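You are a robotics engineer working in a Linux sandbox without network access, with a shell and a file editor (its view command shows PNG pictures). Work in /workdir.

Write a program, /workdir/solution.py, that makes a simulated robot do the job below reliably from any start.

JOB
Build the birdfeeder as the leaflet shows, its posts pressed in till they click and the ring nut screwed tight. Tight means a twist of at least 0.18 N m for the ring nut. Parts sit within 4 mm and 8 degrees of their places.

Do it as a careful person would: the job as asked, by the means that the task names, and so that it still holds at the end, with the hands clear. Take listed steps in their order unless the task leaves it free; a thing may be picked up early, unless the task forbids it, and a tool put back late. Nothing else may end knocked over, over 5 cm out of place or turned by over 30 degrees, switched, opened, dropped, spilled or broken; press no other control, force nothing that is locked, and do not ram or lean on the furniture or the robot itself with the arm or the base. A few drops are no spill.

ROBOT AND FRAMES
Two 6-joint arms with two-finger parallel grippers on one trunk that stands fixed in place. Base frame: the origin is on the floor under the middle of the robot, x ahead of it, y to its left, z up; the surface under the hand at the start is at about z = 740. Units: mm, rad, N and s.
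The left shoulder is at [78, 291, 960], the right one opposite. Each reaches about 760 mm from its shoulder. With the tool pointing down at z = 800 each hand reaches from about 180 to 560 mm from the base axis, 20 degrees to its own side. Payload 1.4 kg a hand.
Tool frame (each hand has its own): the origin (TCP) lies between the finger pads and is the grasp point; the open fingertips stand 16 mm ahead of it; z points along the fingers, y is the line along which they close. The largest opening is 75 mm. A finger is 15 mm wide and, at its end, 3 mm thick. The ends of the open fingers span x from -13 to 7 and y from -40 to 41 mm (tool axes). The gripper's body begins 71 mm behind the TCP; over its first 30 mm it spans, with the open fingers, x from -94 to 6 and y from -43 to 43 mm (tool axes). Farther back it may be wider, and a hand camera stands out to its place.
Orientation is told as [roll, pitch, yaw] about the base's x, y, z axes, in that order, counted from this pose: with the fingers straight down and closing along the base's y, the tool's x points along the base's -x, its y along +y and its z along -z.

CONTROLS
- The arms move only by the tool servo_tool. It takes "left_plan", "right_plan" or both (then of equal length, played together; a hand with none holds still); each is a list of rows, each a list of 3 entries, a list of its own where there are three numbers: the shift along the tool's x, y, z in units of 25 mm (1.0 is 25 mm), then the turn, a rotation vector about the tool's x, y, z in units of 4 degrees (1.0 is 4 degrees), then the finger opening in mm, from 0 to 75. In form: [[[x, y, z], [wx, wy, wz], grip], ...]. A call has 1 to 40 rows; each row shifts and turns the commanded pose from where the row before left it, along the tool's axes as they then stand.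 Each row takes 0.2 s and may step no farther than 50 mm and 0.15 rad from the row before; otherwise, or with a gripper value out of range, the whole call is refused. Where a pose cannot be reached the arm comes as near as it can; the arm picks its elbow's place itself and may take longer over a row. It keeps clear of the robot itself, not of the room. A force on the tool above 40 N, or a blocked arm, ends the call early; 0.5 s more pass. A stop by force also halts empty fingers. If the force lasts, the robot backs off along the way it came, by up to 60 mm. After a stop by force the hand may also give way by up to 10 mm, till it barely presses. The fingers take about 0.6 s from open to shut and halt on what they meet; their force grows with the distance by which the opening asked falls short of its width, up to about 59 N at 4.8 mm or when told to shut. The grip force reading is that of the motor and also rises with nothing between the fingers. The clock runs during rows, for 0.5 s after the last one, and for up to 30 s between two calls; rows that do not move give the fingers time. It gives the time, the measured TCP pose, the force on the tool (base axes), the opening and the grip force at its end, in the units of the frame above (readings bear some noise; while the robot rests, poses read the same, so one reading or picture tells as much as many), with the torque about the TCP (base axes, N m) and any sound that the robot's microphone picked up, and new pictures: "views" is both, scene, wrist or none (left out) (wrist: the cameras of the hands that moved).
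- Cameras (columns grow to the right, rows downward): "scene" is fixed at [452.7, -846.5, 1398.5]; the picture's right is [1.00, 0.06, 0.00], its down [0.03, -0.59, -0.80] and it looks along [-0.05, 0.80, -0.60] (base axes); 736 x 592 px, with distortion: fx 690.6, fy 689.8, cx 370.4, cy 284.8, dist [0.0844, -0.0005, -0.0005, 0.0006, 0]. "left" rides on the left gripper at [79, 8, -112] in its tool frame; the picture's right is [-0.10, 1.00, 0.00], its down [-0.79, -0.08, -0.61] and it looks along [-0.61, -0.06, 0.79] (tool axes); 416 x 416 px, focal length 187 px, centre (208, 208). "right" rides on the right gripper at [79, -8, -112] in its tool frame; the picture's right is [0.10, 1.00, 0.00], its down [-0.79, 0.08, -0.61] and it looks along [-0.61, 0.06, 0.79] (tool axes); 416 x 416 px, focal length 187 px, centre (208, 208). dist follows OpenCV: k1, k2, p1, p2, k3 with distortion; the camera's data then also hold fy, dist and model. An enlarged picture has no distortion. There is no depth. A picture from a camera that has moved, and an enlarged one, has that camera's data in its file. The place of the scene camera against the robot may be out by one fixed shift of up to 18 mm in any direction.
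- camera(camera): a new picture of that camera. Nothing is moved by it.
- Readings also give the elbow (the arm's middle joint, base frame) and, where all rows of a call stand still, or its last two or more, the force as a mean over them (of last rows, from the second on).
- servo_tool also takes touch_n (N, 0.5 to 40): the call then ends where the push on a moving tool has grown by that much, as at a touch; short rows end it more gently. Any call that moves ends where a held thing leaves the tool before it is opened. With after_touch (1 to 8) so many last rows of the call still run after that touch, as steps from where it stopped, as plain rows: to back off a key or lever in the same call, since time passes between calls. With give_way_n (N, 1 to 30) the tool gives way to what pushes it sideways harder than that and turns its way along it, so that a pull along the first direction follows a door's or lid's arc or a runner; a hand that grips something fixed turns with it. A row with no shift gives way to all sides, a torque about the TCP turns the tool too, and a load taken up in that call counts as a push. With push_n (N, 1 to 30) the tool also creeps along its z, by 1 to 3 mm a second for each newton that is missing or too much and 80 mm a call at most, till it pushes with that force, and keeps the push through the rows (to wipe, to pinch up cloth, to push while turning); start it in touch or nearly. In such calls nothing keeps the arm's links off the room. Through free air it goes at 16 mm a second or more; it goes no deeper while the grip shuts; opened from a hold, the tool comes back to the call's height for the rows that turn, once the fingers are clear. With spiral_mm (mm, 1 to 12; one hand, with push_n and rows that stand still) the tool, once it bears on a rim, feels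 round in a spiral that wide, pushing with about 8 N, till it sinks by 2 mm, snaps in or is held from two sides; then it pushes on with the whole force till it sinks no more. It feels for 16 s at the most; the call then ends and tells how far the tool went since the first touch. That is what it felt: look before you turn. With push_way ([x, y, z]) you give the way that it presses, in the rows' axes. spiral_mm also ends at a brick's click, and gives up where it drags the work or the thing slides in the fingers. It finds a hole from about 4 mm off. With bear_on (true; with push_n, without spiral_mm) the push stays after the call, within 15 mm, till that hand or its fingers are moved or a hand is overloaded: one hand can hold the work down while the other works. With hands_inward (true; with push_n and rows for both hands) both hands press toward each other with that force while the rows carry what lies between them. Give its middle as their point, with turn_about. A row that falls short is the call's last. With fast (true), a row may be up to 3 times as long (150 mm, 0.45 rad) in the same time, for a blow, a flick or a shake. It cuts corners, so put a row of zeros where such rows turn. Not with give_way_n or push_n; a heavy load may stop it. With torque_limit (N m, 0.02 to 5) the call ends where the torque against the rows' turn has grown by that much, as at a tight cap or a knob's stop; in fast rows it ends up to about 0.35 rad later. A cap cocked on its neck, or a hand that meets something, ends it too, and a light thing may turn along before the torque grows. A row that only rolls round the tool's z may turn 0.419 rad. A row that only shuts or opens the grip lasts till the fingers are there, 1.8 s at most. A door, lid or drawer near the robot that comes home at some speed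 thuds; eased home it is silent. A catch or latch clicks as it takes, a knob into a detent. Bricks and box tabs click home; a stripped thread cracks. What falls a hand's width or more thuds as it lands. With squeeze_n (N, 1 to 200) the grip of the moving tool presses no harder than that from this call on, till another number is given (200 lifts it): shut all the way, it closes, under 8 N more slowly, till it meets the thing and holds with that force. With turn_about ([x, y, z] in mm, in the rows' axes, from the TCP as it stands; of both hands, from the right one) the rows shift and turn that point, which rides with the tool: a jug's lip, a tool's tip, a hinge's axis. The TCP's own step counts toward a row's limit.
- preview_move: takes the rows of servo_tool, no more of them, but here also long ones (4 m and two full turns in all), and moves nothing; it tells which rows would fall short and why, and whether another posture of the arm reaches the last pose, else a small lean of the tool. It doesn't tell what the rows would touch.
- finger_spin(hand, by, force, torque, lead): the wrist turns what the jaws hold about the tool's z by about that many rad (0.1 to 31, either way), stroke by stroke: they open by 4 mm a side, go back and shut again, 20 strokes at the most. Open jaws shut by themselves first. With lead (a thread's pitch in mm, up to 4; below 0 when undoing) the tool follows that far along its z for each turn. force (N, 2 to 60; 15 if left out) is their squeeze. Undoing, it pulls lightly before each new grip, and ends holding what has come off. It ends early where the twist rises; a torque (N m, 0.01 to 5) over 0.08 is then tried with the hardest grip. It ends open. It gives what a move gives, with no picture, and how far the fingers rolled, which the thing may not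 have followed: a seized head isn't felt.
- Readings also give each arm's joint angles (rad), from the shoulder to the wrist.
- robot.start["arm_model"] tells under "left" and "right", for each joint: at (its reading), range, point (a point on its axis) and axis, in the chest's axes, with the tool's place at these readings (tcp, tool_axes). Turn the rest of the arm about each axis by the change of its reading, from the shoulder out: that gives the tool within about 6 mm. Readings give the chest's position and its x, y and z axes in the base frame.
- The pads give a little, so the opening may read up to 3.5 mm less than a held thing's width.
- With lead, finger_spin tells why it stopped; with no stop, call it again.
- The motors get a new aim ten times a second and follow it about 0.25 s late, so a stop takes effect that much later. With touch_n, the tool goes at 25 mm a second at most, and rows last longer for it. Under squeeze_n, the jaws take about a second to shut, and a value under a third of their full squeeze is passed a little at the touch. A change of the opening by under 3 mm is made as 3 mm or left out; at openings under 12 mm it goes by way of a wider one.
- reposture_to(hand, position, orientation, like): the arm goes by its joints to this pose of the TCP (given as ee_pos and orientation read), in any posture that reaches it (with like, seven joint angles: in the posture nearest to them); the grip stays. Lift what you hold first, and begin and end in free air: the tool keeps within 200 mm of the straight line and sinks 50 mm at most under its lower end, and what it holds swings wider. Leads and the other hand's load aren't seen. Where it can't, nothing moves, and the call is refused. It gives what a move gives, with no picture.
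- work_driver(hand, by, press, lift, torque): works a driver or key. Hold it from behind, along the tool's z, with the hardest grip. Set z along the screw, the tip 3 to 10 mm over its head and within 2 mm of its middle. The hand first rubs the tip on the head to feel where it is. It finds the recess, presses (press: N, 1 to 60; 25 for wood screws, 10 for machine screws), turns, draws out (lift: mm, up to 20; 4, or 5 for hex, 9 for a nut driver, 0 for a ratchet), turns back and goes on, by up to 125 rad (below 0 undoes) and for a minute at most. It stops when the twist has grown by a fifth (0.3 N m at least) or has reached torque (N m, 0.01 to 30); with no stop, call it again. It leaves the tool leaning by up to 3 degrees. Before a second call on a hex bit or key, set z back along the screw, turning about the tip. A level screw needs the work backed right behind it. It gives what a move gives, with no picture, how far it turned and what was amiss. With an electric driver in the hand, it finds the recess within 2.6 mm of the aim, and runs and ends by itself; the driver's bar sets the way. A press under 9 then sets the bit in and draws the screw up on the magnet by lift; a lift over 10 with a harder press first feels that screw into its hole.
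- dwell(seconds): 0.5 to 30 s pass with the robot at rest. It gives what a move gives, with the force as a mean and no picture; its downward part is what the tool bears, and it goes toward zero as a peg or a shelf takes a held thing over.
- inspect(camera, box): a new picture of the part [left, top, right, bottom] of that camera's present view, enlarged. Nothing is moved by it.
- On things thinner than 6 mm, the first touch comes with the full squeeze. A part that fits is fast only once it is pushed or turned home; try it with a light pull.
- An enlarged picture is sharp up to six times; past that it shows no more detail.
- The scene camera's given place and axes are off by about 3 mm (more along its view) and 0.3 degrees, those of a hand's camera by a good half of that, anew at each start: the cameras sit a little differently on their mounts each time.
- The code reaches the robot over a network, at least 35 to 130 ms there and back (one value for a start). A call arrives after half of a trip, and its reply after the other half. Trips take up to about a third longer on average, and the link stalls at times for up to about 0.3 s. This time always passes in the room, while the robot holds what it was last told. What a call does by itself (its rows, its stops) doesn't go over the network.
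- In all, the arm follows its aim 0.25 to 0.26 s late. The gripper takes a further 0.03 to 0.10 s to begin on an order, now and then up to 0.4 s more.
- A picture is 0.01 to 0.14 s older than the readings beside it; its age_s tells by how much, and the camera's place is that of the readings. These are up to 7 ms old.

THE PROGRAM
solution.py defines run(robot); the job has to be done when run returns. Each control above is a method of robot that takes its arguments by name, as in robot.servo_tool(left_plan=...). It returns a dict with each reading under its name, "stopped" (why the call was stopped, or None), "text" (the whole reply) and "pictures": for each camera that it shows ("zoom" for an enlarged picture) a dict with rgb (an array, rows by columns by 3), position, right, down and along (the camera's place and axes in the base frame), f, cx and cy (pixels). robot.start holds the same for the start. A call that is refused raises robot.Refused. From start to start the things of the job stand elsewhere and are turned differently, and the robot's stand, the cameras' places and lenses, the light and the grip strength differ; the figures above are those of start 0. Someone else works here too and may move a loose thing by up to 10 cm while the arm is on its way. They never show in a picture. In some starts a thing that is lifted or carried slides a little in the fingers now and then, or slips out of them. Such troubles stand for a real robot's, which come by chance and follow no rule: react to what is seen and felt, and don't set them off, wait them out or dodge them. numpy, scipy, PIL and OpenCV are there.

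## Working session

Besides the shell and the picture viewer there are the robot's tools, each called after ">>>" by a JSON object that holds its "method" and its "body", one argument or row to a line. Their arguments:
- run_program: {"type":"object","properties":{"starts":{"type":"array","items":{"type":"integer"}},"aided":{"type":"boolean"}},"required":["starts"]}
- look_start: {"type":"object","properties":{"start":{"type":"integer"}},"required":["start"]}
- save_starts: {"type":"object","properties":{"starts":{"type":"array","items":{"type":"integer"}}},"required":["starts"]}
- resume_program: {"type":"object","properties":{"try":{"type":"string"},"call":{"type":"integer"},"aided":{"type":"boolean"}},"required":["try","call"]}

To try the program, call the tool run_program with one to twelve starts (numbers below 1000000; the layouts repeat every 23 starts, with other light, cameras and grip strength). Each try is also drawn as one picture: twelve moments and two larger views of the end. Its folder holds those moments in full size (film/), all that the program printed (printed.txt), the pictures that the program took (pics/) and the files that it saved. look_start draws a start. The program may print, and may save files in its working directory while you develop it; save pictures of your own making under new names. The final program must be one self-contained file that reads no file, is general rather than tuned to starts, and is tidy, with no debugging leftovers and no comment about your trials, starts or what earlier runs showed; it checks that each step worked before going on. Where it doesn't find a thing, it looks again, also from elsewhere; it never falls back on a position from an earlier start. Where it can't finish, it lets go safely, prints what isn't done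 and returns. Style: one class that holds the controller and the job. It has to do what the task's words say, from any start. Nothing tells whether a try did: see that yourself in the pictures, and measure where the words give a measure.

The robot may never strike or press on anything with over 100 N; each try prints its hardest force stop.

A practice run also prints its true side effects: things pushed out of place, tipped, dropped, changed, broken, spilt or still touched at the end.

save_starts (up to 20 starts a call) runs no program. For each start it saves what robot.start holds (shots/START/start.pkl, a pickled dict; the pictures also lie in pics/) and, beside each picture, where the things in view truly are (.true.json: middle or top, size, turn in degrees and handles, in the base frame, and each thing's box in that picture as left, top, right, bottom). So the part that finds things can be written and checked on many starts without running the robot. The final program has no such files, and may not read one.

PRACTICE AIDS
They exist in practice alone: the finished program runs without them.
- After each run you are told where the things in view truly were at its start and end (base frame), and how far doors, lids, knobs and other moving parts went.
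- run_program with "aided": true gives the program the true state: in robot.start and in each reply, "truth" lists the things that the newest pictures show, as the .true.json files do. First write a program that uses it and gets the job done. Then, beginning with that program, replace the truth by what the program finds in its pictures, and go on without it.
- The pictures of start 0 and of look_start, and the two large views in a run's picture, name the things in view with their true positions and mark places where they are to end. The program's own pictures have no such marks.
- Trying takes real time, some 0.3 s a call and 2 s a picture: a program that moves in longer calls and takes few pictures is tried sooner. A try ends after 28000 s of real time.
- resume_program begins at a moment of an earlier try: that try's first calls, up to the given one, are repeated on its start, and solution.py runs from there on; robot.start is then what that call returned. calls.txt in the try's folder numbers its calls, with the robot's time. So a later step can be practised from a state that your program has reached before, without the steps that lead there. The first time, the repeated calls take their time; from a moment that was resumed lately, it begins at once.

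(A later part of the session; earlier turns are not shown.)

>>> {"method": "run_program", "body": {
  "starts": [12,13,14,15,16,17,18,19,20,21,22,35]
}}

```text
start 12: the program ran to its end; ended at 1619 s after 1050 calls; force stops 0; side effects: none; picture: runs/062_start12/film.png
truly, at the start (base frame, mm): birdfeeder base middle [440.0, -37.0, 851.0], turned -88.0 degrees; seed cone middle [606.0, 152.0, 761.0], turned -121.0 degrees; amber pane middle [463.0, -279.0, 798.0], turned -92.0 degrees; bird perch middle [357.0, -267.0, 765.0], turned -92.0 degrees; amber pane middle [458.0, -403.0, 798.0], turned -92.0 degrees; bird perch middle [659.0, -441.0, 761.0], turned -143.0 degrees; amber pane middle [411.0, -277.0, 798.0], turned -92.0 degrees; bird perch middle [230.0, -202.0, 761.0], turned 91.0 degrees; amber pane middle [406.0, -401.0, 798.0], turned -92.0 degrees; bird perch middle [373.0, -562.0, 761.0], turned -23.0 degrees; jelly cup middle [602.0, 35.0, 753.0], turned 63.0 degrees; jelly cup middle [499.0, 166.0, 753.0], turned 129.0 degrees; top frame middle [326.0, 238.0, 746.0], turned 41.0 degrees; birdfeeder roof middle [567.0, 331.0, 773.0], turned -81.0 degrees; roof washer middle [314.0, 453.0, 742.0], turned 149.0 degrees; corner post middle [521.0, -238.0, 812.0], turned -92.0 degrees
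truly, at the end (base frame, mm): birdfeeder base middle [438.0, -37.0, 851.0], turned -90.0 degrees; amber pane middle [438.0, -82.0, 818.0], turned -180.0 degrees; bird perch middle [438.0, -144.0, 769.0], turned -180.0 degrees; bird perch middle [331.0, -38.0, 769.0], turned -90.0 degrees; bird perch middle [545.0, -36.0, 769.0], turned 90.0 degrees; jelly cup middle [359.0, -117.0, 761.0], turned 157.0 degrees; birdfeeder roof middle [438.0, -37.0, 913.0], turned -90.0 degrees; roof washer middle [439.0, -37.0, 948.0], turned 148.0 degrees; corner post middle [483.0, -82.0, 816.0], turned -90.0 degrees; ring nut middle [438.0, -37.0, 973.0], turned 21.0 degrees; parts holder middle [413.0, -339.0, 749.0], turned -92.0 degrees
Setback: the roof did not come up with the hand.
The birdfeeder is built.

start 13: the program ran to its end; ended at 1918 s after 1223 calls; force stops 0; side effects: none; picture: runs/062_start13/film.png
truly, at the start (base frame, mm): birdfeeder base middle [417.0, 86.0, 851.0], turned -84.0 degrees; seed cone middle [273.0, 298.0, 761.0], turned -72.0 degrees; amber pane middle [423.0, -183.0, 798.0], turned -90.0 degrees; bird perch middle [365.0, -76.0, 761.0], turned 10.0 degrees; amber pane middle [423.0, -307.0, 798.0], turned -90.0 degrees; bird perch middle [239.0, -257.0, 764.0], turned 142.0 degrees; amber pane middle [371.0, -183.0, 798.0], turned -90.0 degrees; bird perch middle [224.0, -126.0, 761.0], turned -60.0 degrees; amber pane middle [371.0, -307.0, 798.0], turned -90.0 degrees; bird perch middle [466.0, -447.0, 761.0], turned 150.0 degrees; jelly cup middle [432.0, 280.0, 753.0], turned -6.0 degrees; jelly cup middle [209.0, 58.0, 753.0], turned 47.0 degrees; top frame middle [296.0, 458.0, 746.0], turned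 173.0 degrees; birdfeeder roof middle [565.0, 435.0, 773.0], turned 148.0 degrees; roof washer middle [205.0, 180.0, 742.0], turned 38.0 degrees; corner post middle [480.0, -140.0, 812.0], turned -90.0 degrees
truly, at the end (base frame, mm): birdfeeder base middle [416.0, 85.0, 851.0], turned -84.0 degrees; amber pane middle [421.0, 40.0, 818.0], turned -174.0 degrees; bird perch middle [523.0, 95.0, 769.0], turned -84.0 degrees; birdfeeder roof middle [416.0, 84.0, 913.0], turned 96.0 degrees; roof washer middle [416.0, 85.0, 948.0], turned 57.0 degrees; corner post middle [466.0, 45.0, 816.0], turned 5.0 degrees; ring nut middle [417.0, 85.0, 973.0], turned 22.0 degrees; parts holder middle [375.0, -245.0, 749.0], turned -90.0 degrees
Setback: the feeder is not where it had been.
Setback: the cup has swung in the hand.
Setback: the cup has swung in the hand.
Setback: the cup does not sit well.
Setback: the washer does not go in.
Setback: the washer does not go in.
Not done: a cup may not sit well in its place.

start 14: the program ran to its end; ended at 1677 s after 1010 calls; force stops 0; side effects: none; picture: runs/062_start14/film.png
truly, at the start (base frame, mm): birdfeeder base middle [340.0, 2.0, 851.0], turned -93.0 degrees; seed cone middle [570.0, -64.0, 761.0], turned -33.0 degrees; amber pane middle [436.0, -226.0, 798.0], turned -77.0 degrees; bird perch middle [331.0, -242.0, 765.0], turned -77.0 degrees; amber pane middle [464.0, -347.0, 798.0], turned -77.0 degrees; bird perch middle [595.0, -216.0, 761.0], turned -100.0 degrees; amber pane middle [385.0, -238.0, 798.0], turned -77.0 degrees; bird perch middle [223.0, -290.0, 746.0], turned -68.0 degrees; amber pane middle [413.0, -358.0, 798.0], turned -77.0 degrees; bird perch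 middle [306.0, -453.0, 761.0], turned -31.0 degrees; jelly cup middle [522.0, 42.0, 753.0], turned -95.0 degrees; jelly cup middle [557.0, 220.0, 753.0], turned 118.0 degrees; top frame middle [351.0, 336.0, 746.0], turned 27.0 degrees; birdfeeder roof middle [558.0, 450.0, 773.0], turned -102.0 degrees; roof washer middle [632.0, 47.0, 742.0], turned 77.0 degrees; corner post middle [482.0, -171.0, 812.0], turned -77.0 degrees
truly, at the end (base frame, mm): birdfeeder base middle [333.0, -2.0, 851.0], turned -97.0 degrees; seed cone middle [333.0, -3.0, 769.0], turned -25.0 degrees; amber pane middle [288.0, 3.0, 818.0], turned 83.0 degrees; bird perch middle [439.0, -16.0, 769.0], turned 83.0 degrees; amber pane middle [339.0, 42.0, 818.0], turned -7.0 degrees; bird perch middle [320.0, -109.0, 769.0], turned 173.0 degrees; amber pane middle [328.0, -47.0, 818.0], turned 173.0 degrees; bird perch middle [227.0, 11.0, 769.0], turned -97.0 degrees; bird perch middle [346.0, 104.0, 769.0], turned -7.0 degrees; jelly cup middle [245.0, -71.0, 761.0], turned -115.0 degrees; jelly cup middle [264.0, 86.0, 761.0], turned 66.0 degrees; birdfeeder roof middle [332.0, -2.0, 913.0], turned 173.0 degrees; roof washer middle [333.0, -2.0, 948.0], turned 56.0 degrees; corner post middle [383.0, 37.0, 816.0], turned -7.0 degrees; corner post middle [372.0, -53.0, 816.0], turned -97.0 degrees; corner post middle [283.0, -42.0, 816.0], turned -97.0 degrees
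Setback: the cup was not where it had been.
Setback: the nut was not where it had been.
The birdfeeder is built.

start 15: the program ran to its end; ended at 524 s after 326 calls; force stops 0; side effects: none; picture: runs/062_start15/film.png
truly, at the start (base frame, mm): birdfeeder base middle [485.0, 150.0, 851.0], turned -90.0 degrees; seed cone middle [662.0, 228.0, 761.0], turned -149.0 degrees; amber pane middle [523.0, -83.0, 798.0], turned -90.0 degrees; bird perch middle [672.0, -244.0, 761.0], turned -140.0 degrees; amber pane middle [523.0, -207.0, 798.0], turned -90.0 degrees; bird perch middle [542.0, -371.0, 761.0], turned -104.0 degrees; amber pane middle [471.0, -83.0, 798.0], turned -90.0 degrees; bird perch middle [314.0, 180.0, 761.0], turned 125.0 degrees; amber pane middle [471.0, -207.0, 798.0], turned -90.0 degrees; bird perch middle [309.0, -44.0, 761.0], turned -59.0 degrees; jelly cup middle [529.0, 326.0, 753.0], turned 84.0 degrees; jelly cup middle [310.0, 324.0, 753.0], turned -17.0 degrees; top frame middle [361.0, 537.0, 746.0], turned -73.0 degrees; birdfeeder roof middle [583.0, 558.0, 773.0], turned 123.0 degrees; roof washer middle [315.0, 270.0, 742.0], turned 3.0 degrees; corner post middle [580.0, -40.0, 812.0], turned -90.0 degrees
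truly, at the end (base frame, mm): birdfeeder base middle [516.0, 122.0, 851.0], turned -90.0 degrees; seed cone middle [517.0, 123.0, 769.0], turned -99.0 degrees; amber pane middle [523.0, -83.0, 798.0], turned -90.0 degrees; bird perch middle [672.0, -244.0, 761.0], turned -140.0 degrees; amber pane middle [523.0, -207.0, 798.0], turned -90.0 degrees; bird perch middle [542.0, -371.0, 761.0], turned -104.0 degrees; amber pane middle [471.0, -83.0, 798.0], turned -90.0 degrees; bird perch middle [314.0, 180.0, 761.0], turned 125.0 degrees; amber pane middle [471.0, -207.0, 798.0], turned -90.0 degrees; bird perch middle [309.0, -44.0, 761.0], turned -59.0 degrees; jelly cup middle [529.0, 326.0, 753.0], turned 84.0 degrees; jelly cup middle [310.0, 324.0, 753.0], turned -17.0 degrees; top frame middle [361.0, 537.0, 746.0], turned -73.0 degrees; birdfeeder roof middle [583.0, 558.0, 773.0], turned 123.0 degrees; roof washer middle [315.0, 270.0, 742.0], turned 3.0 degrees; corner post middle [258.0, -330.0, 808.0], turned -113.0 degrees
Setback: the base was not where it had been.
Setback: the post does not go in.
Setback: the left hand met something.
Setback: the left arm was stopped on its way.
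Setback: the left arm was stopped on its way.
Setback: the left arm was stopped on its way.
Setback: the left arm was stopped on its way.
Not done: 4 of the parts "post" not put in; 4 of the parts "pane" not put in; 2 of the parts "cup" not put in; 4 of the parts "perch" not put in; 1 of the parts "frame" not put in; 1 of the parts "roof" not put in; 1 of the parts "washer" not put in; 1 of the parts "nut" not put in; the ring nut is not screwed tight.

start 16: the program ran to its end; ended at 1586 s after 990 calls; force stops 0; side effects: none; picture: runs/062_start16/film.png
truly, at the start (base frame, mm): birdfeeder base middle [435.0, -50.0, 851.0], turned -90.0 degrees; seed cone middle [267.0, 51.0, 761.0], turned -95.0 degrees; amber pane middle [483.0, -285.0, 798.0], turned -90.0 degrees; bird perch middle [257.0, -467.0, 761.0], turned -119.0 degrees; amber pane middle [483.0, -409.0, 798.0], turned -90.0 degrees; bird perch middle [351.0, -516.0, 761.0], turned 118.0 degrees; amber pane middle [431.0, -285.0, 798.0], turned -90.0 degrees; bird perch middle [608.0, -260.0, 761.0], turned 85.0 degrees; amber pane middle [431.0, -409.0, 798.0], turned -90.0 degrees; bird perch middle [487.0, -524.0, 761.0], turned -177.0 degrees; jelly cup middle [593.0, 44.0, 753.0], turned -2.0 degrees; jelly cup middle [599.0, -150.0, 753.0], turned -142.0 degrees; top frame middle [290.0, 325.0, 746.0], turned -86.0 degrees; birdfeeder roof middle [497.0, 217.0, 773.0], turned -12.0 degrees; roof washer middle [283.0, 116.0, 742.0], turned 11.0 degrees; corner post middle [541.0, -242.0, 812.0], turned -90.0 degrees
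truly, at the end (base frame, mm): birdfeeder base middle [436.0, -48.0, 851.0], turned -92.0 degrees; seed cone middle [437.0, -48.0, 769.0], turned 82.0 degrees; amber pane middle [392.0, -46.0, 818.0], turned -92.0 degrees; bird perch middle [441.0, 60.0, 769.0], turned -2.0 degrees; amber pane middle [434.0, -93.0, 818.0], turned -2.0 degrees; bird perch middle [543.0, -52.0, 769.0], turned -93.0 degrees; amber pane middle [439.0, -3.0, 818.0], turned -2.0 degrees; bird perch middle [432.0, -154.0, 769.0], turned 177.0 degrees; jelly cup middle [360.0, 35.0, 761.0], turned -32.0 degrees; jelly cup middle [354.0, -123.0, 761.0], turned -102.0 degrees; top frame middle [436.0, -48.0, 880.0], turned -93.0 degrees; birdfeeder roof middle [436.0, -47.0, 913.0], turned -3.0 degrees; roof washer middle [436.0, -48.0, 948.0], turned -48.0 degrees; corner post middle [480.0, -95.0, 816.0], turned -3.0 degrees; corner post middle [483.0, -5.0, 816.0], turned -92.0 degrees; corner post middle [393.0, -1.0, 816.0], turned -92.0 degrees
Setback: the nut was not where it had been.
The birdfeeder is built.

start 17: the program ran to its end; ended at 1125 s after 762 calls; force stops 0; side effects: none; picture: runs/062_start17/film.png
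truly, at the start (base frame, mm): birdfeeder base middle [481.0, 0.0, 851.0], turned -90.0 degrees; seed cone middle [508.0, 186.0, 761.0], turned -112.0 degrees; amber pane middle [490.0, -238.0, 798.0], turned -94.0 degrees; bird perch middle [385.0, -222.0, 765.0], turned -94.0 degrees; amber pane middle [481.0, -362.0, 798.0], turned -94.0 degrees; bird perch middle [610.0, -252.0, 761.0], turned -93.0 degrees; amber pane middle [439.0, -234.0, 798.0], turned -94.0 degrees; bird perch middle [305.0, 75.0, 761.0], turned 126.0 degrees; amber pane middle [429.0, -358.0, 798.0], turned -94.0 degrees; bird perch middle [729.0, -374.0, 761.0], turned -108.0 degrees; jelly cup middle [649.0, 86.0, 753.0], turned 87.0 degrees; jelly cup middle [355.0, 163.0, 753.0], turned -149.0 degrees; top frame middle [367.0, 428.0, 746.0], turned 106.0 degrees; birdfeeder roof middle [578.0, 358.0, 773.0], turned 64.0 degrees; roof washer middle [289.0, 166.0, 742.0], turned 125.0 degrees; corner post middle [551.0, -200.0, 812.0], turned -94.0 degrees
truly, at the end (base frame, mm): birdfeeder base middle [482.0, -29.0, 851.0], turned -91.0 degrees; amber pane middle [437.0, -29.0, 818.0], turned -91.0 degrees; bird perch middle [589.0, -31.0, 769.0], turned -91.0 degrees; amber pane middle [481.0, -74.0, 818.0], turned -1.0 degrees; bird perch middle [483.0, 77.0, 769.0], turned 179.0 degrees; amber pane middle [483.0, 16.0, 818.0], turned 179.0 degrees; bird perch middle [481.0, -137.0, 769.0], turned -1.0 degrees; amber pane middle [527.0, -29.0, 818.0], turned -91.0 degrees; bird perch middle [729.0, -374.0, 761.0], turned -108.0 degrees; jelly cup middle [404.0, 52.0, 761.0], turned 102.0 degrees; jelly cup middle [403.0, -107.0, 761.0], turned -120.0 degrees; top frame middle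 [367.0, 428.0, 746.0], turned 106.0 degrees; birdfeeder roof middle [578.0, 358.0, 773.0], turned 64.0 degrees; roof washer middle [289.0, 166.0, 742.0], turned 125.0 degrees; corner post middle [436.0, -74.0, 816.0], turned -91.0 degrees; corner post middle [526.0, -75.0, 816.0], turned -1.0 degrees
Setback: the perch cannot be brought to its place.
Setback: the perch cannot be brought to its place.
Setback: the perch cannot be brought to its place.
Setback: the perch cannot be brought to its place.
Setback: the perch cannot be brought to its place.
Setback: the perch cannot be brought to its place.
Setback: the perch cannot be brought to its place.
Not done: 1 of the parts "perch" not put in; 1 of the parts "frame" not put in; 1 of the parts "roof" not put in; 1 of the parts "washer" not put in; 1 of the parts "nut" not put in; the ring nut is not screwed tight.

start 18: the program ran to its end; ended at 972 s after 704 calls; force stops 0; side effects: none; picture: runs/062_start18/film.png
truly, at the start (base frame, mm): birdfeeder base middle [517.0, 70.0, 851.0], turned -178.0 degrees; seed cone middle [513.0, 254.0, 761.0], turned -97.0 degrees; amber pane middle [500.0, -190.0, 798.0], turned -95.0 degrees; bird perch middle [396.0, -172.0, 765.0], turned -95.0 degrees; amber pane middle [489.0, -314.0, 798.0], turned -95.0 degrees; bird perch middle [623.0, -166.0, 761.0], turned 86.0 degrees; amber pane middle [449.0, -185.0, 798.0], turned -95.0 degrees; bird perch middle [342.0, 35.0, 761.0], turned 124.0 degrees; amber pane middle [437.0, -309.0, 798.0], turned -95.0 degrees; bird perch middle [270.0, -345.0, 761.0], turned -88.0 degrees; jelly cup middle [644.0, 275.0, 753.0], turned -39.0 degrees; jelly cup middle [379.0, 249.0, 753.0], turned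 53.0 degrees; top frame middle [304.0, 467.0, 746.0], turned 126.0 degrees; birdfeeder roof middle [503.0, 393.0, 773.0], turned 88.0 degrees; roof washer middle [266.0, 76.0, 742.0], turned -143.0 degrees; corner post middle [561.0, -153.0, 812.0], turned -95.0 degrees
truly, at the end (base frame, mm): birdfeeder base middle [518.0, 71.0, 851.0], turned -178.0 degrees; seed cone middle [519.0, 71.0, 769.0], turned -110.0 degrees; amber pane middle [517.0, 116.0, 818.0], turned 1.0 degrees; bird perch middle [521.0, -36.0, 769.0], turned -178.0 degrees; amber pane middle [519.0, 26.0, 818.0], turned -178.0 degrees; bird perch middle [623.0, -166.0, 761.0], turned 86.0 degrees; amber pane middle [563.0, 72.0, 818.0], turned -88.0 degrees; bird perch middle [515.0, 178.0, 769.0], turned -179.0 degrees; amber pane middle [473.0, 69.0, 818.0], turned -88.0 degrees; bird perch middle [411.0, 68.0, 769.0], turned 92.0 degrees; jelly cup middle [437.0, 148.0, 761.0], turned -97.0 degrees; jelly cup middle [595.0, 153.0, 761.0], turned 27.0 degrees; top frame middle [304.0, 467.0, 746.0], turned 126.0 degrees; birdfeeder roof middle [503.0, 393.0, 773.0], turned 88.0 degrees; roof washer middle [266.0, 76.0, 742.0], turned -143.0 degrees; corner post middle [562.0, 117.0, 816.0], turned -178.0 degrees
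Setback: the perch cannot be brought to its place.
Setback: the perch cannot be brought to its place.
Setback: the perch cannot be brought to its place.
Setback: the perch cannot be brought to its place.
Setback: the perch cannot be brought to its place.
Setback: the perch cannot be brought to its place.
Setback: the perch cannot be brought to its place.
Not done: 1 of the parts "perch" not put in; 1 of the parts "frame" not put in; 1 of the parts "roof" not put in; 1 of the parts "washer" not put in; 1 of the parts "nut" not put in; the ring nut is not screwed tight.

start 19: the program ran to its end; ended at 1576 s after 980 calls; force stops 0; side effects: none; picture: runs/062_start19/film.png
truly, at the start (base frame, mm): birdfeeder base middle [435.0, 0.0, 851.0], turned -90.0 degrees; seed cone middle [511.0, 164.0, 761.0], turned 0.0 degrees; amber pane middle [473.0, -233.0, 798.0], turned -90.0 degrees; bird perch middle [255.0, -106.0, 761.0], turned -140.0 degrees; amber pane middle [473.0, -357.0, 798.0], turned -90.0 degrees; bird perch middle [661.0, -364.0, 761.0], turned -12.0 degrees; amber pane middle [421.0, -233.0, 798.0], turned -90.0 degrees; bird perch middle [613.0, -282.0, 761.0], turned 135.0 degrees; amber pane middle [421.0, -357.0, 798.0], turned -90.0 degrees; bird perch middle [572.0, -511.0, 761.0], turned -165.0 degrees; jelly cup middle [363.0, 167.0, 753.0], turned -31.0 degrees; jelly cup middle [279.0, 1.0, 753.0], turned -97.0 degrees; top frame middle [320.0, 369.0, 746.0], turned -15.0 degrees; birdfeeder roof middle [528.0, 339.0, 773.0], turned -118.0 degrees; roof washer middle [246.0, 56.0, 742.0], turned 175.0 degrees; corner post middle [530.0, -190.0, 812.0], turned -90.0 degrees
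truly, at the end (base frame, mm): birdfeeder base middle [436.0, 1.0, 851.0], turned -91.0 degrees; amber pane middle [391.0, 1.0, 818.0], turned -91.0 degrees; bird perch middle [438.0, 108.0, 769.0], turned 179.0 degrees; bird perch middle [433.0, -106.0, 769.0], turned 179.0 degrees; amber pane middle [437.0, 45.0, 818.0], turned -1.0 degrees; bird perch middle [543.0, -1.0, 769.0], turned -91.0 degrees; jelly cup middle [358.0, 81.0, 761.0], turned -2.0 degrees; jelly cup middle [355.0, -77.0, 761.0], turned -142.0 degrees; top frame middle [436.0, 1.0, 880.0], turned 179.0 degrees; birdfeeder roof middle [436.0, 1.0, 913.0], turned 178.0 degrees; roof washer middle [436.0, 1.0, 948.0], turned 145.0 degrees; corner post middle [390.0, -43.0, 816.0], turned -91.0 degrees; corner post middle [482.0, 45.0, 816.0], turned -92.0 degrees; corner post middle [392.0, 47.0, 816.0], turned -91.0 degrees; ring nut middle [436.0, 0.0, 973.0], turned -86.0 degrees; parts holder middle [425.0, -295.0, 749.0], turned -90.0 degrees
Setback: the nut was not where it had been.
The birdfeeder is built.

start 20: the program ran to its end; ended at 1844 s after 1216 calls; force stops 0; side effects: none; picture: runs/062_start20/film.png
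truly, at the start (base frame, mm): birdfeeder base middle [428.0, 15.0, 851.0], turned -90.0 degrees; seed cone middle [532.0, 182.0, 761.0], turned 175.0 degrees; amber pane middle [468.0, -225.0, 798.0], turned -90.0 degrees; bird perch middle [250.0, -331.0, 761.0], turned 68.0 degrees; amber pane middle [468.0, -349.0, 798.0], turned -90.0 degrees; bird perch middle [598.0, -277.0, 761.0], turned -76.0 degrees; amber pane middle [416.0, -225.0, 798.0], turned -90.0 degrees; bird perch middle [312.0, -357.0, 765.0], turned -89.0 degrees; amber pane middle [416.0, -349.0, 798.0], turned -90.0 degrees; bird perch middle [418.0, -516.0, 761.0], turned -175.0 degrees; jelly cup middle [313.0, 224.0, 753.0], turned 88.0 degrees; jelly cup middle [258.0, 152.0, 753.0], turned 43.0 degrees; top frame middle [305.0, 442.0, 746.0], turned 1.0 degrees; birdfeeder roof middle [553.0, 409.0, 773.0], turned -42.0 degrees; roof washer middle [376.0, 293.0, 742.0], turned -18.0 degrees; corner post middle [525.0, -181.0, 812.0], turned -90.0 degrees
truly, at the end (base frame, mm): birdfeeder base middle [429.0, 16.0, 851.0], turned -91.0 degrees; bird perch middle [431.0, 124.0, 769.0], turned -1.0 degrees; bird perch middle [306.0, 20.0, 770.0], turned -92.0 degrees; amber pane middle [430.0, 61.0, 818.0], turned -1.0 degrees; bird perch middle [536.0, 15.0, 769.0], turned -91.0 degrees; jelly cup middle [352.0, 96.0, 761.0], turned -3.0 degrees; jelly cup middle [349.0, -62.0, 761.0], turned -3.0 degrees; top frame middle [429.0, 16.0, 880.0], turned 179.0 degrees; birdfeeder roof middle [429.0, 16.0, 913.0], turned -92.0 degrees; roof washer middle [429.0, 17.0, 948.0], turned -156.0 degrees; corner post middle [383.0, -28.0, 816.0], turned -91.0 degrees; corner post middle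 [475.0, 60.0, 816.0], turned -92.0 degrees; corner post middle [385.0, 62.0, 816.0], turned -1.0 degrees; ring nut middle [430.0, 16.0, 973.0], turned -62.0 degrees; parts holder middle [420.0, -287.0, 749.0], turned -90.0 degrees
Setback: the perch did not come up with the hand.
The birdfeeder is built.

start 21: the program ran to its end; ended at 1591 s after 1046 calls; force stops 0; side effects: none; picture: runs/062_start21/film.png
truly, at the start (base frame, mm): birdfeeder base middle [471.0, -54.0, 851.0], turned -84.0 degrees; seed cone middle [595.0, 156.0, 761.0], turned -79.0 degrees; amber pane middle [523.0, -283.0, 798.0], turned -90.0 degrees; bird perch middle [307.0, -247.0, 761.0], turned 129.0 degrees; amber pane middle [523.0, -407.0, 798.0], turned -90.0 degrees; bird perch middle [331.0, -417.0, 761.0], turned -73.0 degrees; amber pane middle [471.0, -283.0, 798.0], turned -90.0 degrees; bird perch middle [289.0, -6.0, 761.0], turned 57.0 degrees; amber pane middle [471.0, -407.0, 798.0], turned -90.0 degrees; bird perch middle [664.0, -359.0, 761.0], turned 49.0 degrees; jelly cup middle [481.0, 185.0, 753.0], turned 21.0 degrees; jelly cup middle [645.0, 2.0, 753.0], turned 108.0 degrees; top frame middle [364.0, 276.0, 746.0], turned 82.0 degrees; birdfeeder roof middle [560.0, 359.0, 773.0], turned 16.0 degrees; roof washer middle [520.0, 118.0, 742.0], turned -60.0 degrees; corner post middle [580.0, -240.0, 812.0], turned -90.0 degrees
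truly, at the end (base frame, mm): birdfeeder base middle [473.0, -54.0, 851.0], turned -85.0 degrees; seed cone middle [473.0, -54.0, 769.0], turned -103.0 degrees; amber pane middle [427.0, -59.0, 818.0], turned -85.0 degrees; amber pane middle [477.0, -99.0, 818.0], turned 5.0 degrees; bird perch middle [482.0, -161.0, 769.0], turned 6.0 degrees; amber pane middle [468.0, -10.0, 818.0], turned -174.0 degrees; bird perch middle [579.0, -43.0, 769.0], turned 95.0 degrees; amber pane middle [518.0, -50.0, 818.0], turned 96.0 degrees; bird perch middle [366.0, -64.0, 769.0], turned 96.0 degrees; jelly cup middle [401.0, -141.0, 761.0], turned 14.0 degrees; jelly cup middle [386.0, 16.0, 761.0], turned 126.0 degrees; birdfeeder roof middle [473.0, -55.0, 913.0], turned 5.0 degrees; roof washer middle [473.0, -55.0, 948.0], turned -39.0 degrees; corner post middle [522.0, -95.0, 816.0], turned 5.0 degrees; corner post middle [513.0, -5.0, 816.0], turned -85.0 degrees; corner post middle [432.0, -103.0, 816.0], turned -84.0 degrees
The birdfeeder is built.

start 22: the program ran to its end; ended at 1107 s after 784 calls; force stops 0; side effects: none; picture: runs/062_start22/film.png
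truly, at the start (base frame, mm): birdfeeder base middle [506.0, 143.0, 851.0], turned 91.0 degrees; seed cone middle [301.0, 299.0, 761.0], turned 76.0 degrees; amber pane middle [473.0, -83.0, 798.0], turned -90.0 degrees; bird perch middle [244.0, -199.0, 761.0], turned 45.0 degrees; amber pane middle [473.0, -207.0, 798.0], turned -90.0 degrees; bird perch middle [363.0, -357.0, 746.0], turned -16.0 degrees; amber pane middle [421.0, -83.0, 798.0], turned -90.0 degrees; bird perch middle [294.0, -30.0, 761.0], turned -134.0 degrees; amber pane middle [421.0, -207.0, 798.0], turned -90.0 degrees; bird perch middle [477.0, -374.0, 761.0], turned -146.0 degrees; jelly cup middle [564.0, 395.0, 753.0], turned -159.0 degrees; jelly cup middle [277.0, 64.0, 753.0], turned -108.0 degrees; top frame middle [398.0, 572.0, 746.0], turned 31.0 degrees; birdfeeder roof middle [609.0, 538.0, 773.0], turned 3.0 degrees; roof washer middle [578.0, 317.0, 742.0], turned 106.0 degrees; corner post middle [530.0, -40.0, 812.0], turned -90.0 degrees
truly, at the end (base frame, mm): birdfeeder base middle [511.0, 141.0, 851.0], turned 92.0 degrees; amber pane middle [510.0, 186.0, 818.0], turned 2.0 degrees; bird perch middle [508.0, 248.0, 769.0], turned -178.0 degrees; amber pane middle [466.0, 139.0, 818.0], turned -88.0 degrees; bird perch middle [405.0, 138.0, 769.0], turned -88.0 degrees; amber pane middle [556.0, 143.0, 818.0], turned -88.0 degrees; amber pane middle [512.0, 96.0, 818.0], turned 2.0 degrees; bird perch middle [477.0, -374.0, 761.0], turned -146.0 degrees; jelly cup middle [587.0, 224.0, 761.0], turned 83.0 degrees; top frame middle [398.0, 572.0, 746.0], turned 31.0 degrees; birdfeeder roof middle [609.0, 538.0, 773.0], turned 3.0 degrees; roof washer middle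 [578.0, 317.0, 742.0], turned 106.0 degrees; corner post middle [554.0, 188.0, 816.0], turned -178.0 degrees; corner post middle [465.0, 185.0, 816.0], turned -88.0 degrees; corner post middle [468.0, 95.0, 816.0], turned -88.0 degrees; corner post middle [557.0, 98.0, 816.0], turned 2.0 degrees
Setback: the perch cannot be brought to its place.
Setback: the perch cannot be brought to its place.
Setback: the perch cannot be brought to its place.
Setback: the perch cannot be brought to its place.
Setback: the perch cannot be brought to its place.
Setback: the perch cannot be brought to its place.
Setback: the perch cannot be brought to its place.
Not done: 1 of the parts "perch" not put in; 1 of the parts "frame" not put in; 1 of the parts "roof" not put in; 1 of the parts "washer" not put in; 1 of the parts "nut" not put in; the ring nut is not screwed tight.

start 35: the program ran to its end; ended at 1608 s after 1012 calls; force stops 0; side effects: none; picture: runs/062_start35/film.png
truly, at the start (base frame, mm): birdfeeder base middle [440.0, -37.0, 851.0], turned -88.0 degrees; seed cone middle [606.0, 152.0, 761.0], turned -121.0 degrees; amber pane middle [463.0, -279.0, 798.0], turned -92.0 degrees; bird perch middle [357.0, -267.0, 765.0], turned -92.0 degrees; amber pane middle [458.0, -403.0, 798.0], turned -92.0 degrees; bird perch middle [659.0, -441.0, 761.0], turned -143.0 degrees; amber pane middle [411.0, -277.0, 798.0], turned -92.0 degrees; bird perch middle [230.0, -202.0, 761.0], turned 91.0 degrees; amber pane middle [406.0, -401.0, 798.0], turned -92.0 degrees; bird perch middle [373.0, -562.0, 761.0], turned -23.0 degrees; jelly cup middle [602.0, 35.0, 753.0], turned 63.0 degrees; jelly cup middle [499.0, 166.0, 753.0], turned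 129.0 degrees; top frame middle [326.0, 238.0, 746.0], turned 41.0 degrees; birdfeeder roof middle [567.0, 331.0, 773.0], turned -81.0 degrees; roof washer middle [314.0, 453.0, 742.0], turned 149.0 degrees; corner post middle [521.0, -238.0, 812.0], turned -92.0 degrees
truly, at the end (base frame, mm): birdfeeder base middle [438.0, -37.0, 851.0], turned -89.0 degrees; amber pane middle [439.0, -82.0, 818.0], turned -179.0 degrees; bird perch middle [439.0, -144.0, 769.0], turned -179.0 degrees; amber pane middle [393.0, -38.0, 818.0], turned 91.0 degrees; bird perch middle [331.0, -39.0, 769.0], turned -89.0 degrees; bird perch middle [436.0, 70.0, 769.0], turned 1.0 degrees; amber pane middle [437.0, 8.0, 818.0], turned 1.0 degrees; bird perch middle [545.0, -35.0, 769.0], turned 91.0 degrees; jelly cup middle [357.0, 40.0, 761.0], turned 63.0 degrees; jelly cup middle [360.0, -119.0, 761.0], turned 159.0 degrees; birdfeeder roof middle [438.0, -38.0, 913.0], turned -89.0 degrees; roof washer middle [438.0, -37.0, 948.0], turned -2.0 degrees; corner post middle [393.0, -83.0, 816.0], turned -89.0 degrees; corner post middle [482.0, 9.0, 816.0], turned -89.0 degrees; corner post middle [483.0, -81.0, 816.0], turned -89.0 degrees; corner post middle [392.0, 7.0, 816.0], turned 1.0 degrees
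Setback: the right hand met something.
The birdfeeder is built.
```

```bash
cd /workdir; grep -c BUG runs/062_*/log.txt | grep -v ":0"; for s in 17 18 22; do echo == $s; grep -n "install perch" runs/062_start$s/log.txt | head -5 | tr '\n' ' '; echo; awk '/install perch/{f=1} f' runs/062_start$s/log.txt | grep "  plan\|no plan\|identify\|RAISED\|set_down $\|hand_over" | cut -c1-150 | uniq -f3 -c | head -32; done
```

```text
== 17
763:[595 889s 1511w] install perch 839:[641 942s 1612w] install perch 908:[686 1004s 1724w] install perch 954:[716 1044s 1792w] install perch 967:[718 1044s 1796w] install perch 
      1 [595 889s 1512w]   plan right v6.2 [ 385.8  -215.18] -93/-35/0 -> [  0. 107.] -90/-34/0 rel 0.0 grip [-44.54   0.    44.63]
      1 [595 889s 1512w]   plan left v11.9 [300.45  75.93] -53/24/0 -> [-107.    0.] 0/23/0 rel 0.0 grip [ 2.6   0.09 45.49]
      1 [595 889s 1513w]   plan right v13.3 [ 385.8  -215.18] 86/24/0 -> [  -0. -107.] 89/23/0 rel 0.0 grip [-2.52  0.   45.51]
      1 [595 889s 1515w]   plan right v12.9 [ 385.8  -215.18] 86/24/0 -> [107.  -0.] 0/22/0 rel 0.0 grip [-2.52  0.   45.51]
      1 [641 942s 1612w]   plan left v11.9 [300.45  75.93] -53/24/0 -> [-107.    0.] 0/24/0 rel 0.0 grip [ 2.6   0.09 45.49]
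      1 [641 942s 1613w]   plan right v12.8 [300.45  75.93] 126/24/0 -> [  -0. -107.] 89/24/-1 rel 0.0 grip [-2.77  0.09 45.44]
      1 [641 942s 1613w]   plan right v11.2 [300.45  75.93] 126/24/0 -> [107.  -0.] 0/25/0 rel 0.0 grip [-2.77  0.09 45.44]
      1 [686 1004s 1724w]   plan right v2.5 [ 614.77 -252.41] 87/35/-14 -> [-107.    0.] 0/34/0 rel 0.0 grip [16.14 -0.03 45.12]
      1 [686 1004s 1725w]   plan right v5.5 [ 614.77 -252.41] -92/24/14 -> [  -0. -107.] 89/24/0 rel 0.0 grip [ 2.69 -0.03 45.46]
      4 [716 1044s 1792w]   no plan
      1 [716 1044s 1793w] install RAISED the perch cannot be brought to its place
      1 [724 1059s 1811w]   identify perch OK s0.62/0.93 q0.88 106 [ 730.5 -374.2  740.8   -0.5    0.3   71.4]
      4 [724 1059s 1811w]   no plan
      1 [724 1059s 1812w] install RAISED the perch cannot be brought to its place
      1 [731 1070s 1826w]   identify perch OK s0.66/0.92 q0.90 108 [ 730.5 -373.3  741.    -0.4    0.4   71.5]
      4 [731 1070s 1827w]   no plan
      1 [731 1070s 1828w] install RAISED the perch cannot be brought to its place
      1 [738 1082s 1844w]   identify perch OK s0.62/0.92 q0.93 112 [ 731.1 -374.2  741.8   -0.5    0.3   71.3]
      4 [738 1082s 1845w]   no plan
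      1 [738 1082s 1846w] install RAISED the perch cannot be brought to its place
      1 [745 1095s 1862w]   identify perch OK s0.63/0.90 q0.91 109 [ 730.3 -373.9  741.    -0.3    0.4   71.5]
      4 [745 1095s 1862w]   no plan
      1 [745 1095s 1863w] install RAISED the perch cannot be brought to its place
      1 [752 1107s 1877w]   identify perch OK s0.61/0.91 q0.91 109 [ 730.8 -374.1  741.3   -0.4    0.3   71.5]
      4 [752 1107s 1877w]   no plan
      1 [752 1107s 1879w] install RAISED the perch cannot be brought to its place
      1 [759 1119s 1894w]   identify perch OK s0.63/0.92 q0.91 109 [ 730.6 -373.6  741.2   -0.4    0.4   71.4]
      4 [759 1119s 1894w]   no plan
      1 [759 1119s 1896w] install RAISED the perch cannot be brought to its place
== 18
727:[545 754s 1306w] install perch 791:[584 801s 1403w] install perch 846:[617 843s 1479w] install perch 904:[653 893s 1575w] install perch 917:[655 893s 1577w] install perch 
      1 [545 754s 1307w]   plan right v12.0 [ 395.56 -155.76] 85/24/0 -> [  0. 107.] 1/22/0 rel 0.0 grip [-2.48 -0.02 45.52]
      1 [545 754s 1309w]   no plan
      1 [545 754s 1309w]   plan left v12.2 [339.96  41.48] -55/24/0 -> [  -0. -107.] 1/23/0 rel 0.0 grip [ 2.69  0.03 45.46]
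      1 [545 754s 1310w]   plan left v12.4 [339.96  41.48] -55/12/0 -> [107.  -0.] -88/11/0 rel 0.0 grip [ 1.11  0.03 45.11]
      2 [545 754s 1311w]   no plan
      1 [584 801s 1404w]   plan left v12.2 [339.96  41.48] -55/24/0 -> [  -0. -107.] 1/23/0 rel 0.0 grip [ 2.69  0.03 45.46]
      1 [584 801s 1405w]   plan left v12.4 [339.96  41.48] -55/12/0 -> [107.  -0.] -88/11/0 rel 0.0 grip [ 1.11  0.03 45.11]
      2 [584 801s 1405w]   no plan
      1 [617 843s 1480w]   plan right v11.7 [ 266.1 -338.2] -88/24/0 -> [107.  -0.] 92/24/0 rel 0.0 grip [ 2.73  0.01 45.45]
      5 [617 843s 1480w]   no plan
      1 [653 893s 1575w] install RAISED the perch cannot be brought to its place
      1 [661 908s 1596w]   identify perch OK s0.84/0.86 q0.85 102 [ 622.2 -156.7  740.4    0.2    0.4   86.3]
      4 [661 908s 1596w]   no plan
      1 [661 908s 1597w] install RAISED the perch cannot be brought to its place
      1 [669 921s 1613w]   identify perch OK s0.85/0.87 q0.88 106 [ 622.3 -157.2  740.8    0.5    0.4   86.6]
      4 [669 921s 1613w]   no plan
      1 [669 921s 1613w] install RAISED the perch cannot be brought to its place
      1 [677 932s 1630w]   identify perch OK s0.87/0.87 q0.88 106 [ 622.2 -155.9  741.1    0.2    0.3   86.7]
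      4 [677 932s 1630w]   no plan
      1 [677 932s 1630w] install RAISED the perch cannot be brought to its place
      1 [685 944s 1644w]   identify perch OK s0.87/0.87 q0.89 107 [ 622.2 -156.   741.     0.3    0.4   86.7]
      4 [685 944s 1644w]   no plan
      1 [685 944s 1644w] install RAISED the perch cannot be brought to its place
      1 [693 954s 1661w]   identify perch OK s0.87/0.87 q0.88 106 [ 622.3 -156.3  740.9    0.4    0.4   86.8]
      4 [693 954s 1661w]   no plan
      1 [693 954s 1662w] install RAISED the perch cannot be brought to its place
      1 [701 966s 1679w]   identify perch OK s0.85/0.87 q0.87 104 [ 622.1 -156.5  740.4    0.3    0.4   86.8]
      4 [701 966s 1679w]   no plan
      1 [701 966s 1679w] install RAISED the perch cannot be brought to its place
== 22
838:[617 878s 1599w] install perch 865:[641 916s 1655w] install perch 903:[660 947s 1724w] install perch 967:[701 997s 1808w] install perch 1015:[733 1046s 1891w] install perch 
      5 [617 878s 1599w]   no plan
      1 [617 878s 1600w]   plan right v26.1 [ 364.24 -384.49] -15/11/0 -> [-70.04 208.94] -59/71/85 rel 0.0 grip [-13.43  11.88  36.89]
      1 [629 897s 1622w] hand_over 
      1 [630 902s 1632w]   plan left v11.3 [308.25  64.75] -59/35/0 -> [  0. 107.] -88/34/0 rel 0.0 grip [23.76  0.12 45.16]
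      1 [660 947s 1725w]   plan left v11.5 [298.6  -36.52] -134/24/0 -> [-107.    0.] 1/23/0 rel 0.0 grip [ 2.65 -0.04 45.47]
      1 [660 947s 1725w]   no plan
      1 [660 947s 1726w]   plan left v12.9 [298.6  -36.52] -134/24/0 -> [107.  -0.] 1/23/0 rel 0.0 grip [ 2.65 -0.04 45.47]
      2 [660 947s 1726w]   no plan
      1 [701 997s 1808w]   plan left v9.8 [ 247.55 -202.52] -135/24/0 -> [107.  -0.] 1/23/0 rel 0.0 grip [ 2.69  0.04 45.46]
      5 [701 997s 1808w]   no plan
      1 [733 1046s 1891w] install RAISED the perch cannot be brought to its place
      1 [741 1059s 1916w]   identify perch OK s0.78/0.84 q0.88 106 [ 483.5 -379.5  740.1    0.2    0.2   34.4]
      4 [741 1059s 1916w]   no plan
      1 [741 1059s 1917w] install RAISED the perch cannot be brought to its place
      1 [749 1068s 1930w]   identify perch OK s0.80/0.84 q0.89 107 [ 483.5 -379.4  739.8    0.1    0.4   34.2]
      4 [749 1068s 1930w]   no plan
      1 [749 1068s 1930w] install RAISED the perch cannot be brought to its place
      1 [757 1077s 1942w]   identify perch OK s0.79/0.85 q0.87 104 [ 483.4 -379.1  739.8    0.2    0.3   34.3]
      4 [757 1077s 1942w]   no plan
      1 [757 1077s 1942w] install RAISED the perch cannot be brought to its place
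      1 [765 1085s 1954w]   identify perch OK s0.80/0.83 q0.90 108 [ 483.3 -379.5  739.8    0.2    0.3   34.5]
      4 [765 1085s 1954w]   no plan
      1 [765 1085s 1954w] install RAISED the perch cannot be brought to its place
      1 [773 1094s 1966w]   identify perch OK s0.80/0.83 q0.88 106 [ 483.4 -378.6  739.8    0.3    0.4   34.6]
      4 [773 1094s 1966w]   no plan
      1 [773 1094s 1967w] install RAISED the perch cannot be brought to its place
      1 [781 1102s 1978w]   identify perch OK s0.79/0.84 q0.89 107 [ 483.5 -378.6  739.9    0.3    0.2   34.6]
      4 [781 1102s 1978w]   no plan
      1 [781 1102s 1978w] install RAISED the perch cannot be brought to its place
```

```bash
cd /workdir; awk '/install post/{f=1} f' runs/062_start15/log.txt | grep -v "measure_load\|CHECKP\|-> None\|fit_feeder base q0.[6-9]" | cut -c1-175 | head -75
```

```text
[150 248s 345w] install post
[150 248s 345w] search ['base', 'rack', 'post'] 
[150 248s 345w] plan   post
[150 248s 347w]   plan left v5.4 [578.35 -37.91] -75/55/0 -> [45. 45.] 15/54/0 rel 0.0 grip [ -1.76   6.56 141.61]
[150 248s 347w] plan   post
[150 248s 348w]   plan left v8.9 [578.35 -37.91] 0/55/0 -> [-45.  45.] -89/55/0 rel 0.0 grip [ -3.81   0.   113.91]
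[150 248s 348w] plan   post
[150 248s 350w]   plan left v9.8 [578.35 -37.91] 0/55/0 -> [-45. -45.] -89/55/0 rel 0.0 grip [ -3.81   0.   113.91]
[150 248s 350w] plan   post
[150 248s 351w]   plan right v9.8 [ 577.96 -247.91] 0/35/0 -> [ 45. -45.] 90/34/0 rel 0.0 grip [ -2.46   0.   116.12]
[150 248s 351w] take 
[150 248s 351w] grasp 
[152 255s 359w]   fit measure rack q0.74 569 [ 1.83  0.93 -1.16 -0.21  0.24 -0.03]
[152 255s 360w]   fit measure post q0.68 60 [ 0.    0.   -0.   -0.13 -0.02  0.1 ]
[155 258s 363w]   fit measure rack q0.81 564 [ 1.03  1.07 -1.23  0.01  0.06  0.14]
[155 258s 363w]   fit measure post q0.73 85 [ 0.01  0.02 -0.05  0.69  0.14 -0.11]
[159 262s 369w]   held 7.6 [-0.8   0.   -0.11 -0.   -0.    0.  ]
[161 264s 373w] line_up 
[161 264s 373w] line_up 
[163 270s 384w]   fit fit_feeder base q0.22 50 [  7.79 -10.55   0.51  -1.02  -0.94  -1.19]
[163 270s 384w] line_up RAISED the base was not where it had been
[163 270s 384w] line_up RAISED the base was not where it had been
[163 270s 384w] install RAISED the base was not where it had been
[165 270s 387w] TROUBLE the base was not where it had been []
[165 270s 387w] install post
[165 270s 387w] find_base right
[167 275s 396w]   fit find_base base q0.86 716 [ 28.64 -27.9   -0.54  -0.01   0.07   0.21]
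[167 275s 396w] redirect   post
[167 275s 396w]   -> True
[167 275s 396w] line_up 
[167 275s 396w] line_up 
[170 285s 414w] watch  
[172 289s 422w]   eye [-232.18  -66.14  118.5 ] -17/49/0
[174 289s 435w]   seen None [-2.59 -3.3  33.89] rot [0.55 0.32 0.66] F [-0.2, -0.2, 1.4] lag [ 0.3  -1.72  0.89] w 7.6
[175 296s 440w]     step<line_up [-0.17 -2.2  23.59] rot [-0.07  0.05  0.  ] F [0.2, -0.8, 1.4] lag [ 2.36 -2.08 -0.3 ] w 7.6
[177 296s 442w]   seen None [ 0.29 -1.34 23.25] rot [-0.06  0.09 -0.2 ] F [0.2, -0.8, 1.4] lag [ 1.44 -1.68  0.49] w 7.6
[177 296s 442w]   offset [ 0.29 -1.34 23.25]
[177 296s 442w] enter 
[178 297s 443w]     step<enter [ 0.52  0.29 15.79] rot [-0.26  0.05  0.02] F [-0.2, 0.4, 1.3] lag [ 1.   -1.8   0.64] w 7.6
[180 297s 446w]   seen None [ 0.16  1.02 15.08] rot [-0.05  0.16 -0.15] F [-0.2, 0.4, 1.3] lag [ 0.04 -1.41  1.18] w 7.6
[181 299s 448w]     step<enter [ 1.72  0.17 17.99] rot [-0.31 -0.65 -0.06] F [0.1, 1.3, 1.2] lag [ 1.74 -0.47 -1.08] w 7.6
[183 299s 450w]   seen None [-0.18  2.09 17.47] rot [-0.2  -0.6  -0.16] F [0.1, 1.3, 1.2] lag [ 0.71 -0.31 -0.49] w 7.6
[184 301s 453w]     step<enter [-1.73 -0.44 16.2 ] rot [-0.12  0.23  0.13] F [0.7, 0.5, 1.8] lag [ 0.72 -2.24 -0.42] w 7.6
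[186 301s 455w]   seen None [-0.67 -0.11 15.35] rot [ 0.08  0.26 -0.12] F [0.7, 0.5, 1.8] lag [-0.49 -1.83  0.48] w 7.6
[187 302s 457w]     glide<enter [ 5.09  1.18 13.17] rot [-1.17 -0.34 -0.43] F [-0.2, 1.4, 5.1] lag [-0.28  0.86 -5.67] w 7.6
[190 304s 463w]   seen None [-3.63 -2.93 16.79] rot [ 1.69  0.93 -0.16] F [1.3, -0.1, 1.8] lag [ 1.   -0.57 -1.2 ] w 7.6
[191 306s 465w]     step<enter [-3.26  1.3  14.95] rot [ 0.7  -0.16  0.28] F [0.2, 0.3, 1.1] lag [-0.03 -2.2  -0.09] w 7.6
[193 306s 467w]   seen None [-2.04  1.64 14.56] rot [ 0.95 -0.09  0.07] F [0.2, 0.3, 1.1] lag [-1.1  -1.86  0.74] w 7.6
[194 308s 472w]     step<enter [-1.1  -0.38 17.09] rot [ 0.48 -0.22  0.3 ] F [-0.4, 0.3, 1.0] lag [ 0.1  -1.81 -0.79] w 7.6
[196 308s 475w]   seen None [-1.39  1.13 16.22] rot [ 0.65 -0.27  0.17] F [-0.4, 0.3, 1.0] lag [-1.12 -1.34 -0.2 ] w 7.6
[197 310s 477w]     step<enter [ 0.38 -2.52 15.68] rot [-0.44  0.42  0.16] F [0.2, -0.5, 0.9] lag [ 0.49 -2.09  0.19] w 7.6
[199 310s 480w]   seen None [ 0.91 -1.7  15.21] rot [-0.22  0.45  0.07] F [0.2, -0.5, 0.9] lag [-0.82 -1.47  1.23] w 7.6
[200 312s 483w]     step<enter [ 1.03 -1.61 16.24] rot [-0.44 -0.02  0.32] F [-4.0, 0.3, 0.6] lag [ 0.79 -1.6   0.77] w 7.6
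[202 312s 484w]   seen None [ 0.78 -0.28 15.09] rot [-0.22  0.01  0.12] F [-4.0, 0.3, 0.6] lag [-0.6  -0.89  1.67] w 7.6
[203 313s 487w]     glide<enter [ 5.36  0.18 13.38] rot [-1.12 -0.36 -0.02] F [-1.0, 2.4, 6.5] lag [-0.11  1.5  -4.72] w 7.6
[206 315s 491w]   seen None [-1.67 -3.29 16.35] rot [1.53 1.02 0.27] F [0.7, 0.4, 1.2] lag [0.79 0.26 0.44] w 7.6
[207 317s 494w]     step<enter [-2.92 -1.15 16.23] rot [0.62 0.29 0.53] F [-1.3, 0.4, 1.0] lag [ 1.11 -1.58  0.15] w 7.6
[209 317s 496w]   seen None [-2.34 -0.63 15.38] rot [0.66 0.14 0.06] F [-1.3, 0.4, 1.0] lag [-0.04 -1.19  0.84] w 7.6
[210 319s 499w]     step<enter [-0.44  0.42 16.42] rot [ 0.06 -0.34  0.03] F [0.4, 0.0, 1.7] lag [ 0.28 -1.34  0.23] w 7.6
[212 319s 501w]   seen None [-0.82  1.97 15.9 ] rot [ 0.22 -0.3  -0.12] F [0.4, 0.0, 1.7] lag [-1.   -0.75  0.72] w 7.6
[213 321s 503w]     step<enter [ 0.05 -0.22 16.33] rot [-0.3  -0.39  0.24] F [0.6, 0.2, 0.7] lag [ 0.46 -1.37  0.32] w 7.6
[214 321s 504w]   fit fit_feeder base q1.00 158 [-0.1   0.35  0.06 -0.02 -0.02  0.11]
[215 321s 505w]   seen None [-0.1   1.02 15.44] rot [-0.08 -0.37  0.08] F [0.6, 0.2, 0.7] lag [-0.99 -1.05  1.2 ] w 7.6
[216 322s 508w]     glide<enter [ 7.07  2.14 14.19] rot [-1.7  -1.04 -0.51] F [-0.6, 0.4, 6.3] lag [-0.44  2.13 -5.82] w 7.6
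[219 324s 513w]   seen None [-4.76 -3.09 16.88] rot [2.79 1.21 0.05] F [0.3, 0.4, 1.6] lag [-0.3   0.68 -0.01] w 7.6
[220 326s 516w]     step<enter [-2.45 -0.45 15.53] rot [1.07 0.11 0.31] F [-0.3, 0.7, 2.8] lag [-0.08  0.39  0.42] w 7.6
[222 326s 519w]   seen None [-2.68  1.06 14.7 ] rot [1.52 0.18 0.11] F [-0.3, 0.7, 2.8] lag [-1.22  0.66  1.28] w 7.6
[223 328s 522w]     step<enter [-0.09 -0.55 15.36] rot [-0.04 -0.23  0.26] F [0.5, 0.3, 1.2] lag [0.21 0.29 1.61] w 7.6
[225 328s 525w]   seen None [ 0.02  0.21 14.68] rot [-0.14 -0.38 -0.2 ] F [0.5, 0.3, 1.2] lag [-0.88  0.49  2.  ] w 7.6
[226 330s 527w]     glide<enter [ 4.53  0.5  13.21] rot [-1.44 -0.78 -0.62] F [-1.1, 0.7, 5.2] lag [-0.19  1.79 -4.07] w 7.6
[229 331s 532w]   seen None [-3.48 -4.35 15.25] rot [ 1.16  0.64 -0.54] F [-0.2, -0.1, 0.8] lag [1.34 0.42 1.5 ] w 7.6
[230 334s 535w]     step<enter [-2.25  0.03 16.54] rot [ 0.48 -0.19  0.2 ] F [-0.2, -0.5, 2.0] lag [ 1.24 -0.53  0.71] w 7.6
[232 334s 537w]   seen None [-1.85  0.6  16.14] rot [1.22 0.06 0.3 ] F [-0.2, -0.5, 2.0] lag [ 0.14 -0.28  1.3 ] w 7.6
[233 335s 540w]     glide<enter [ 4.19  2.1  13.63] rot [-0.16 -0.67 -0.33] F [-0.1, 0.8, 5.7] lag [ 0.44  2.37 -5.23] w 7.6
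[236 337s 545w]   seen None [-6.31 -2.08 16.84] rot [3.57 1.11 0.18] F [0.3, 0.9, 1.4] lag [0.98 2.08 1.  ] w 7.6
```

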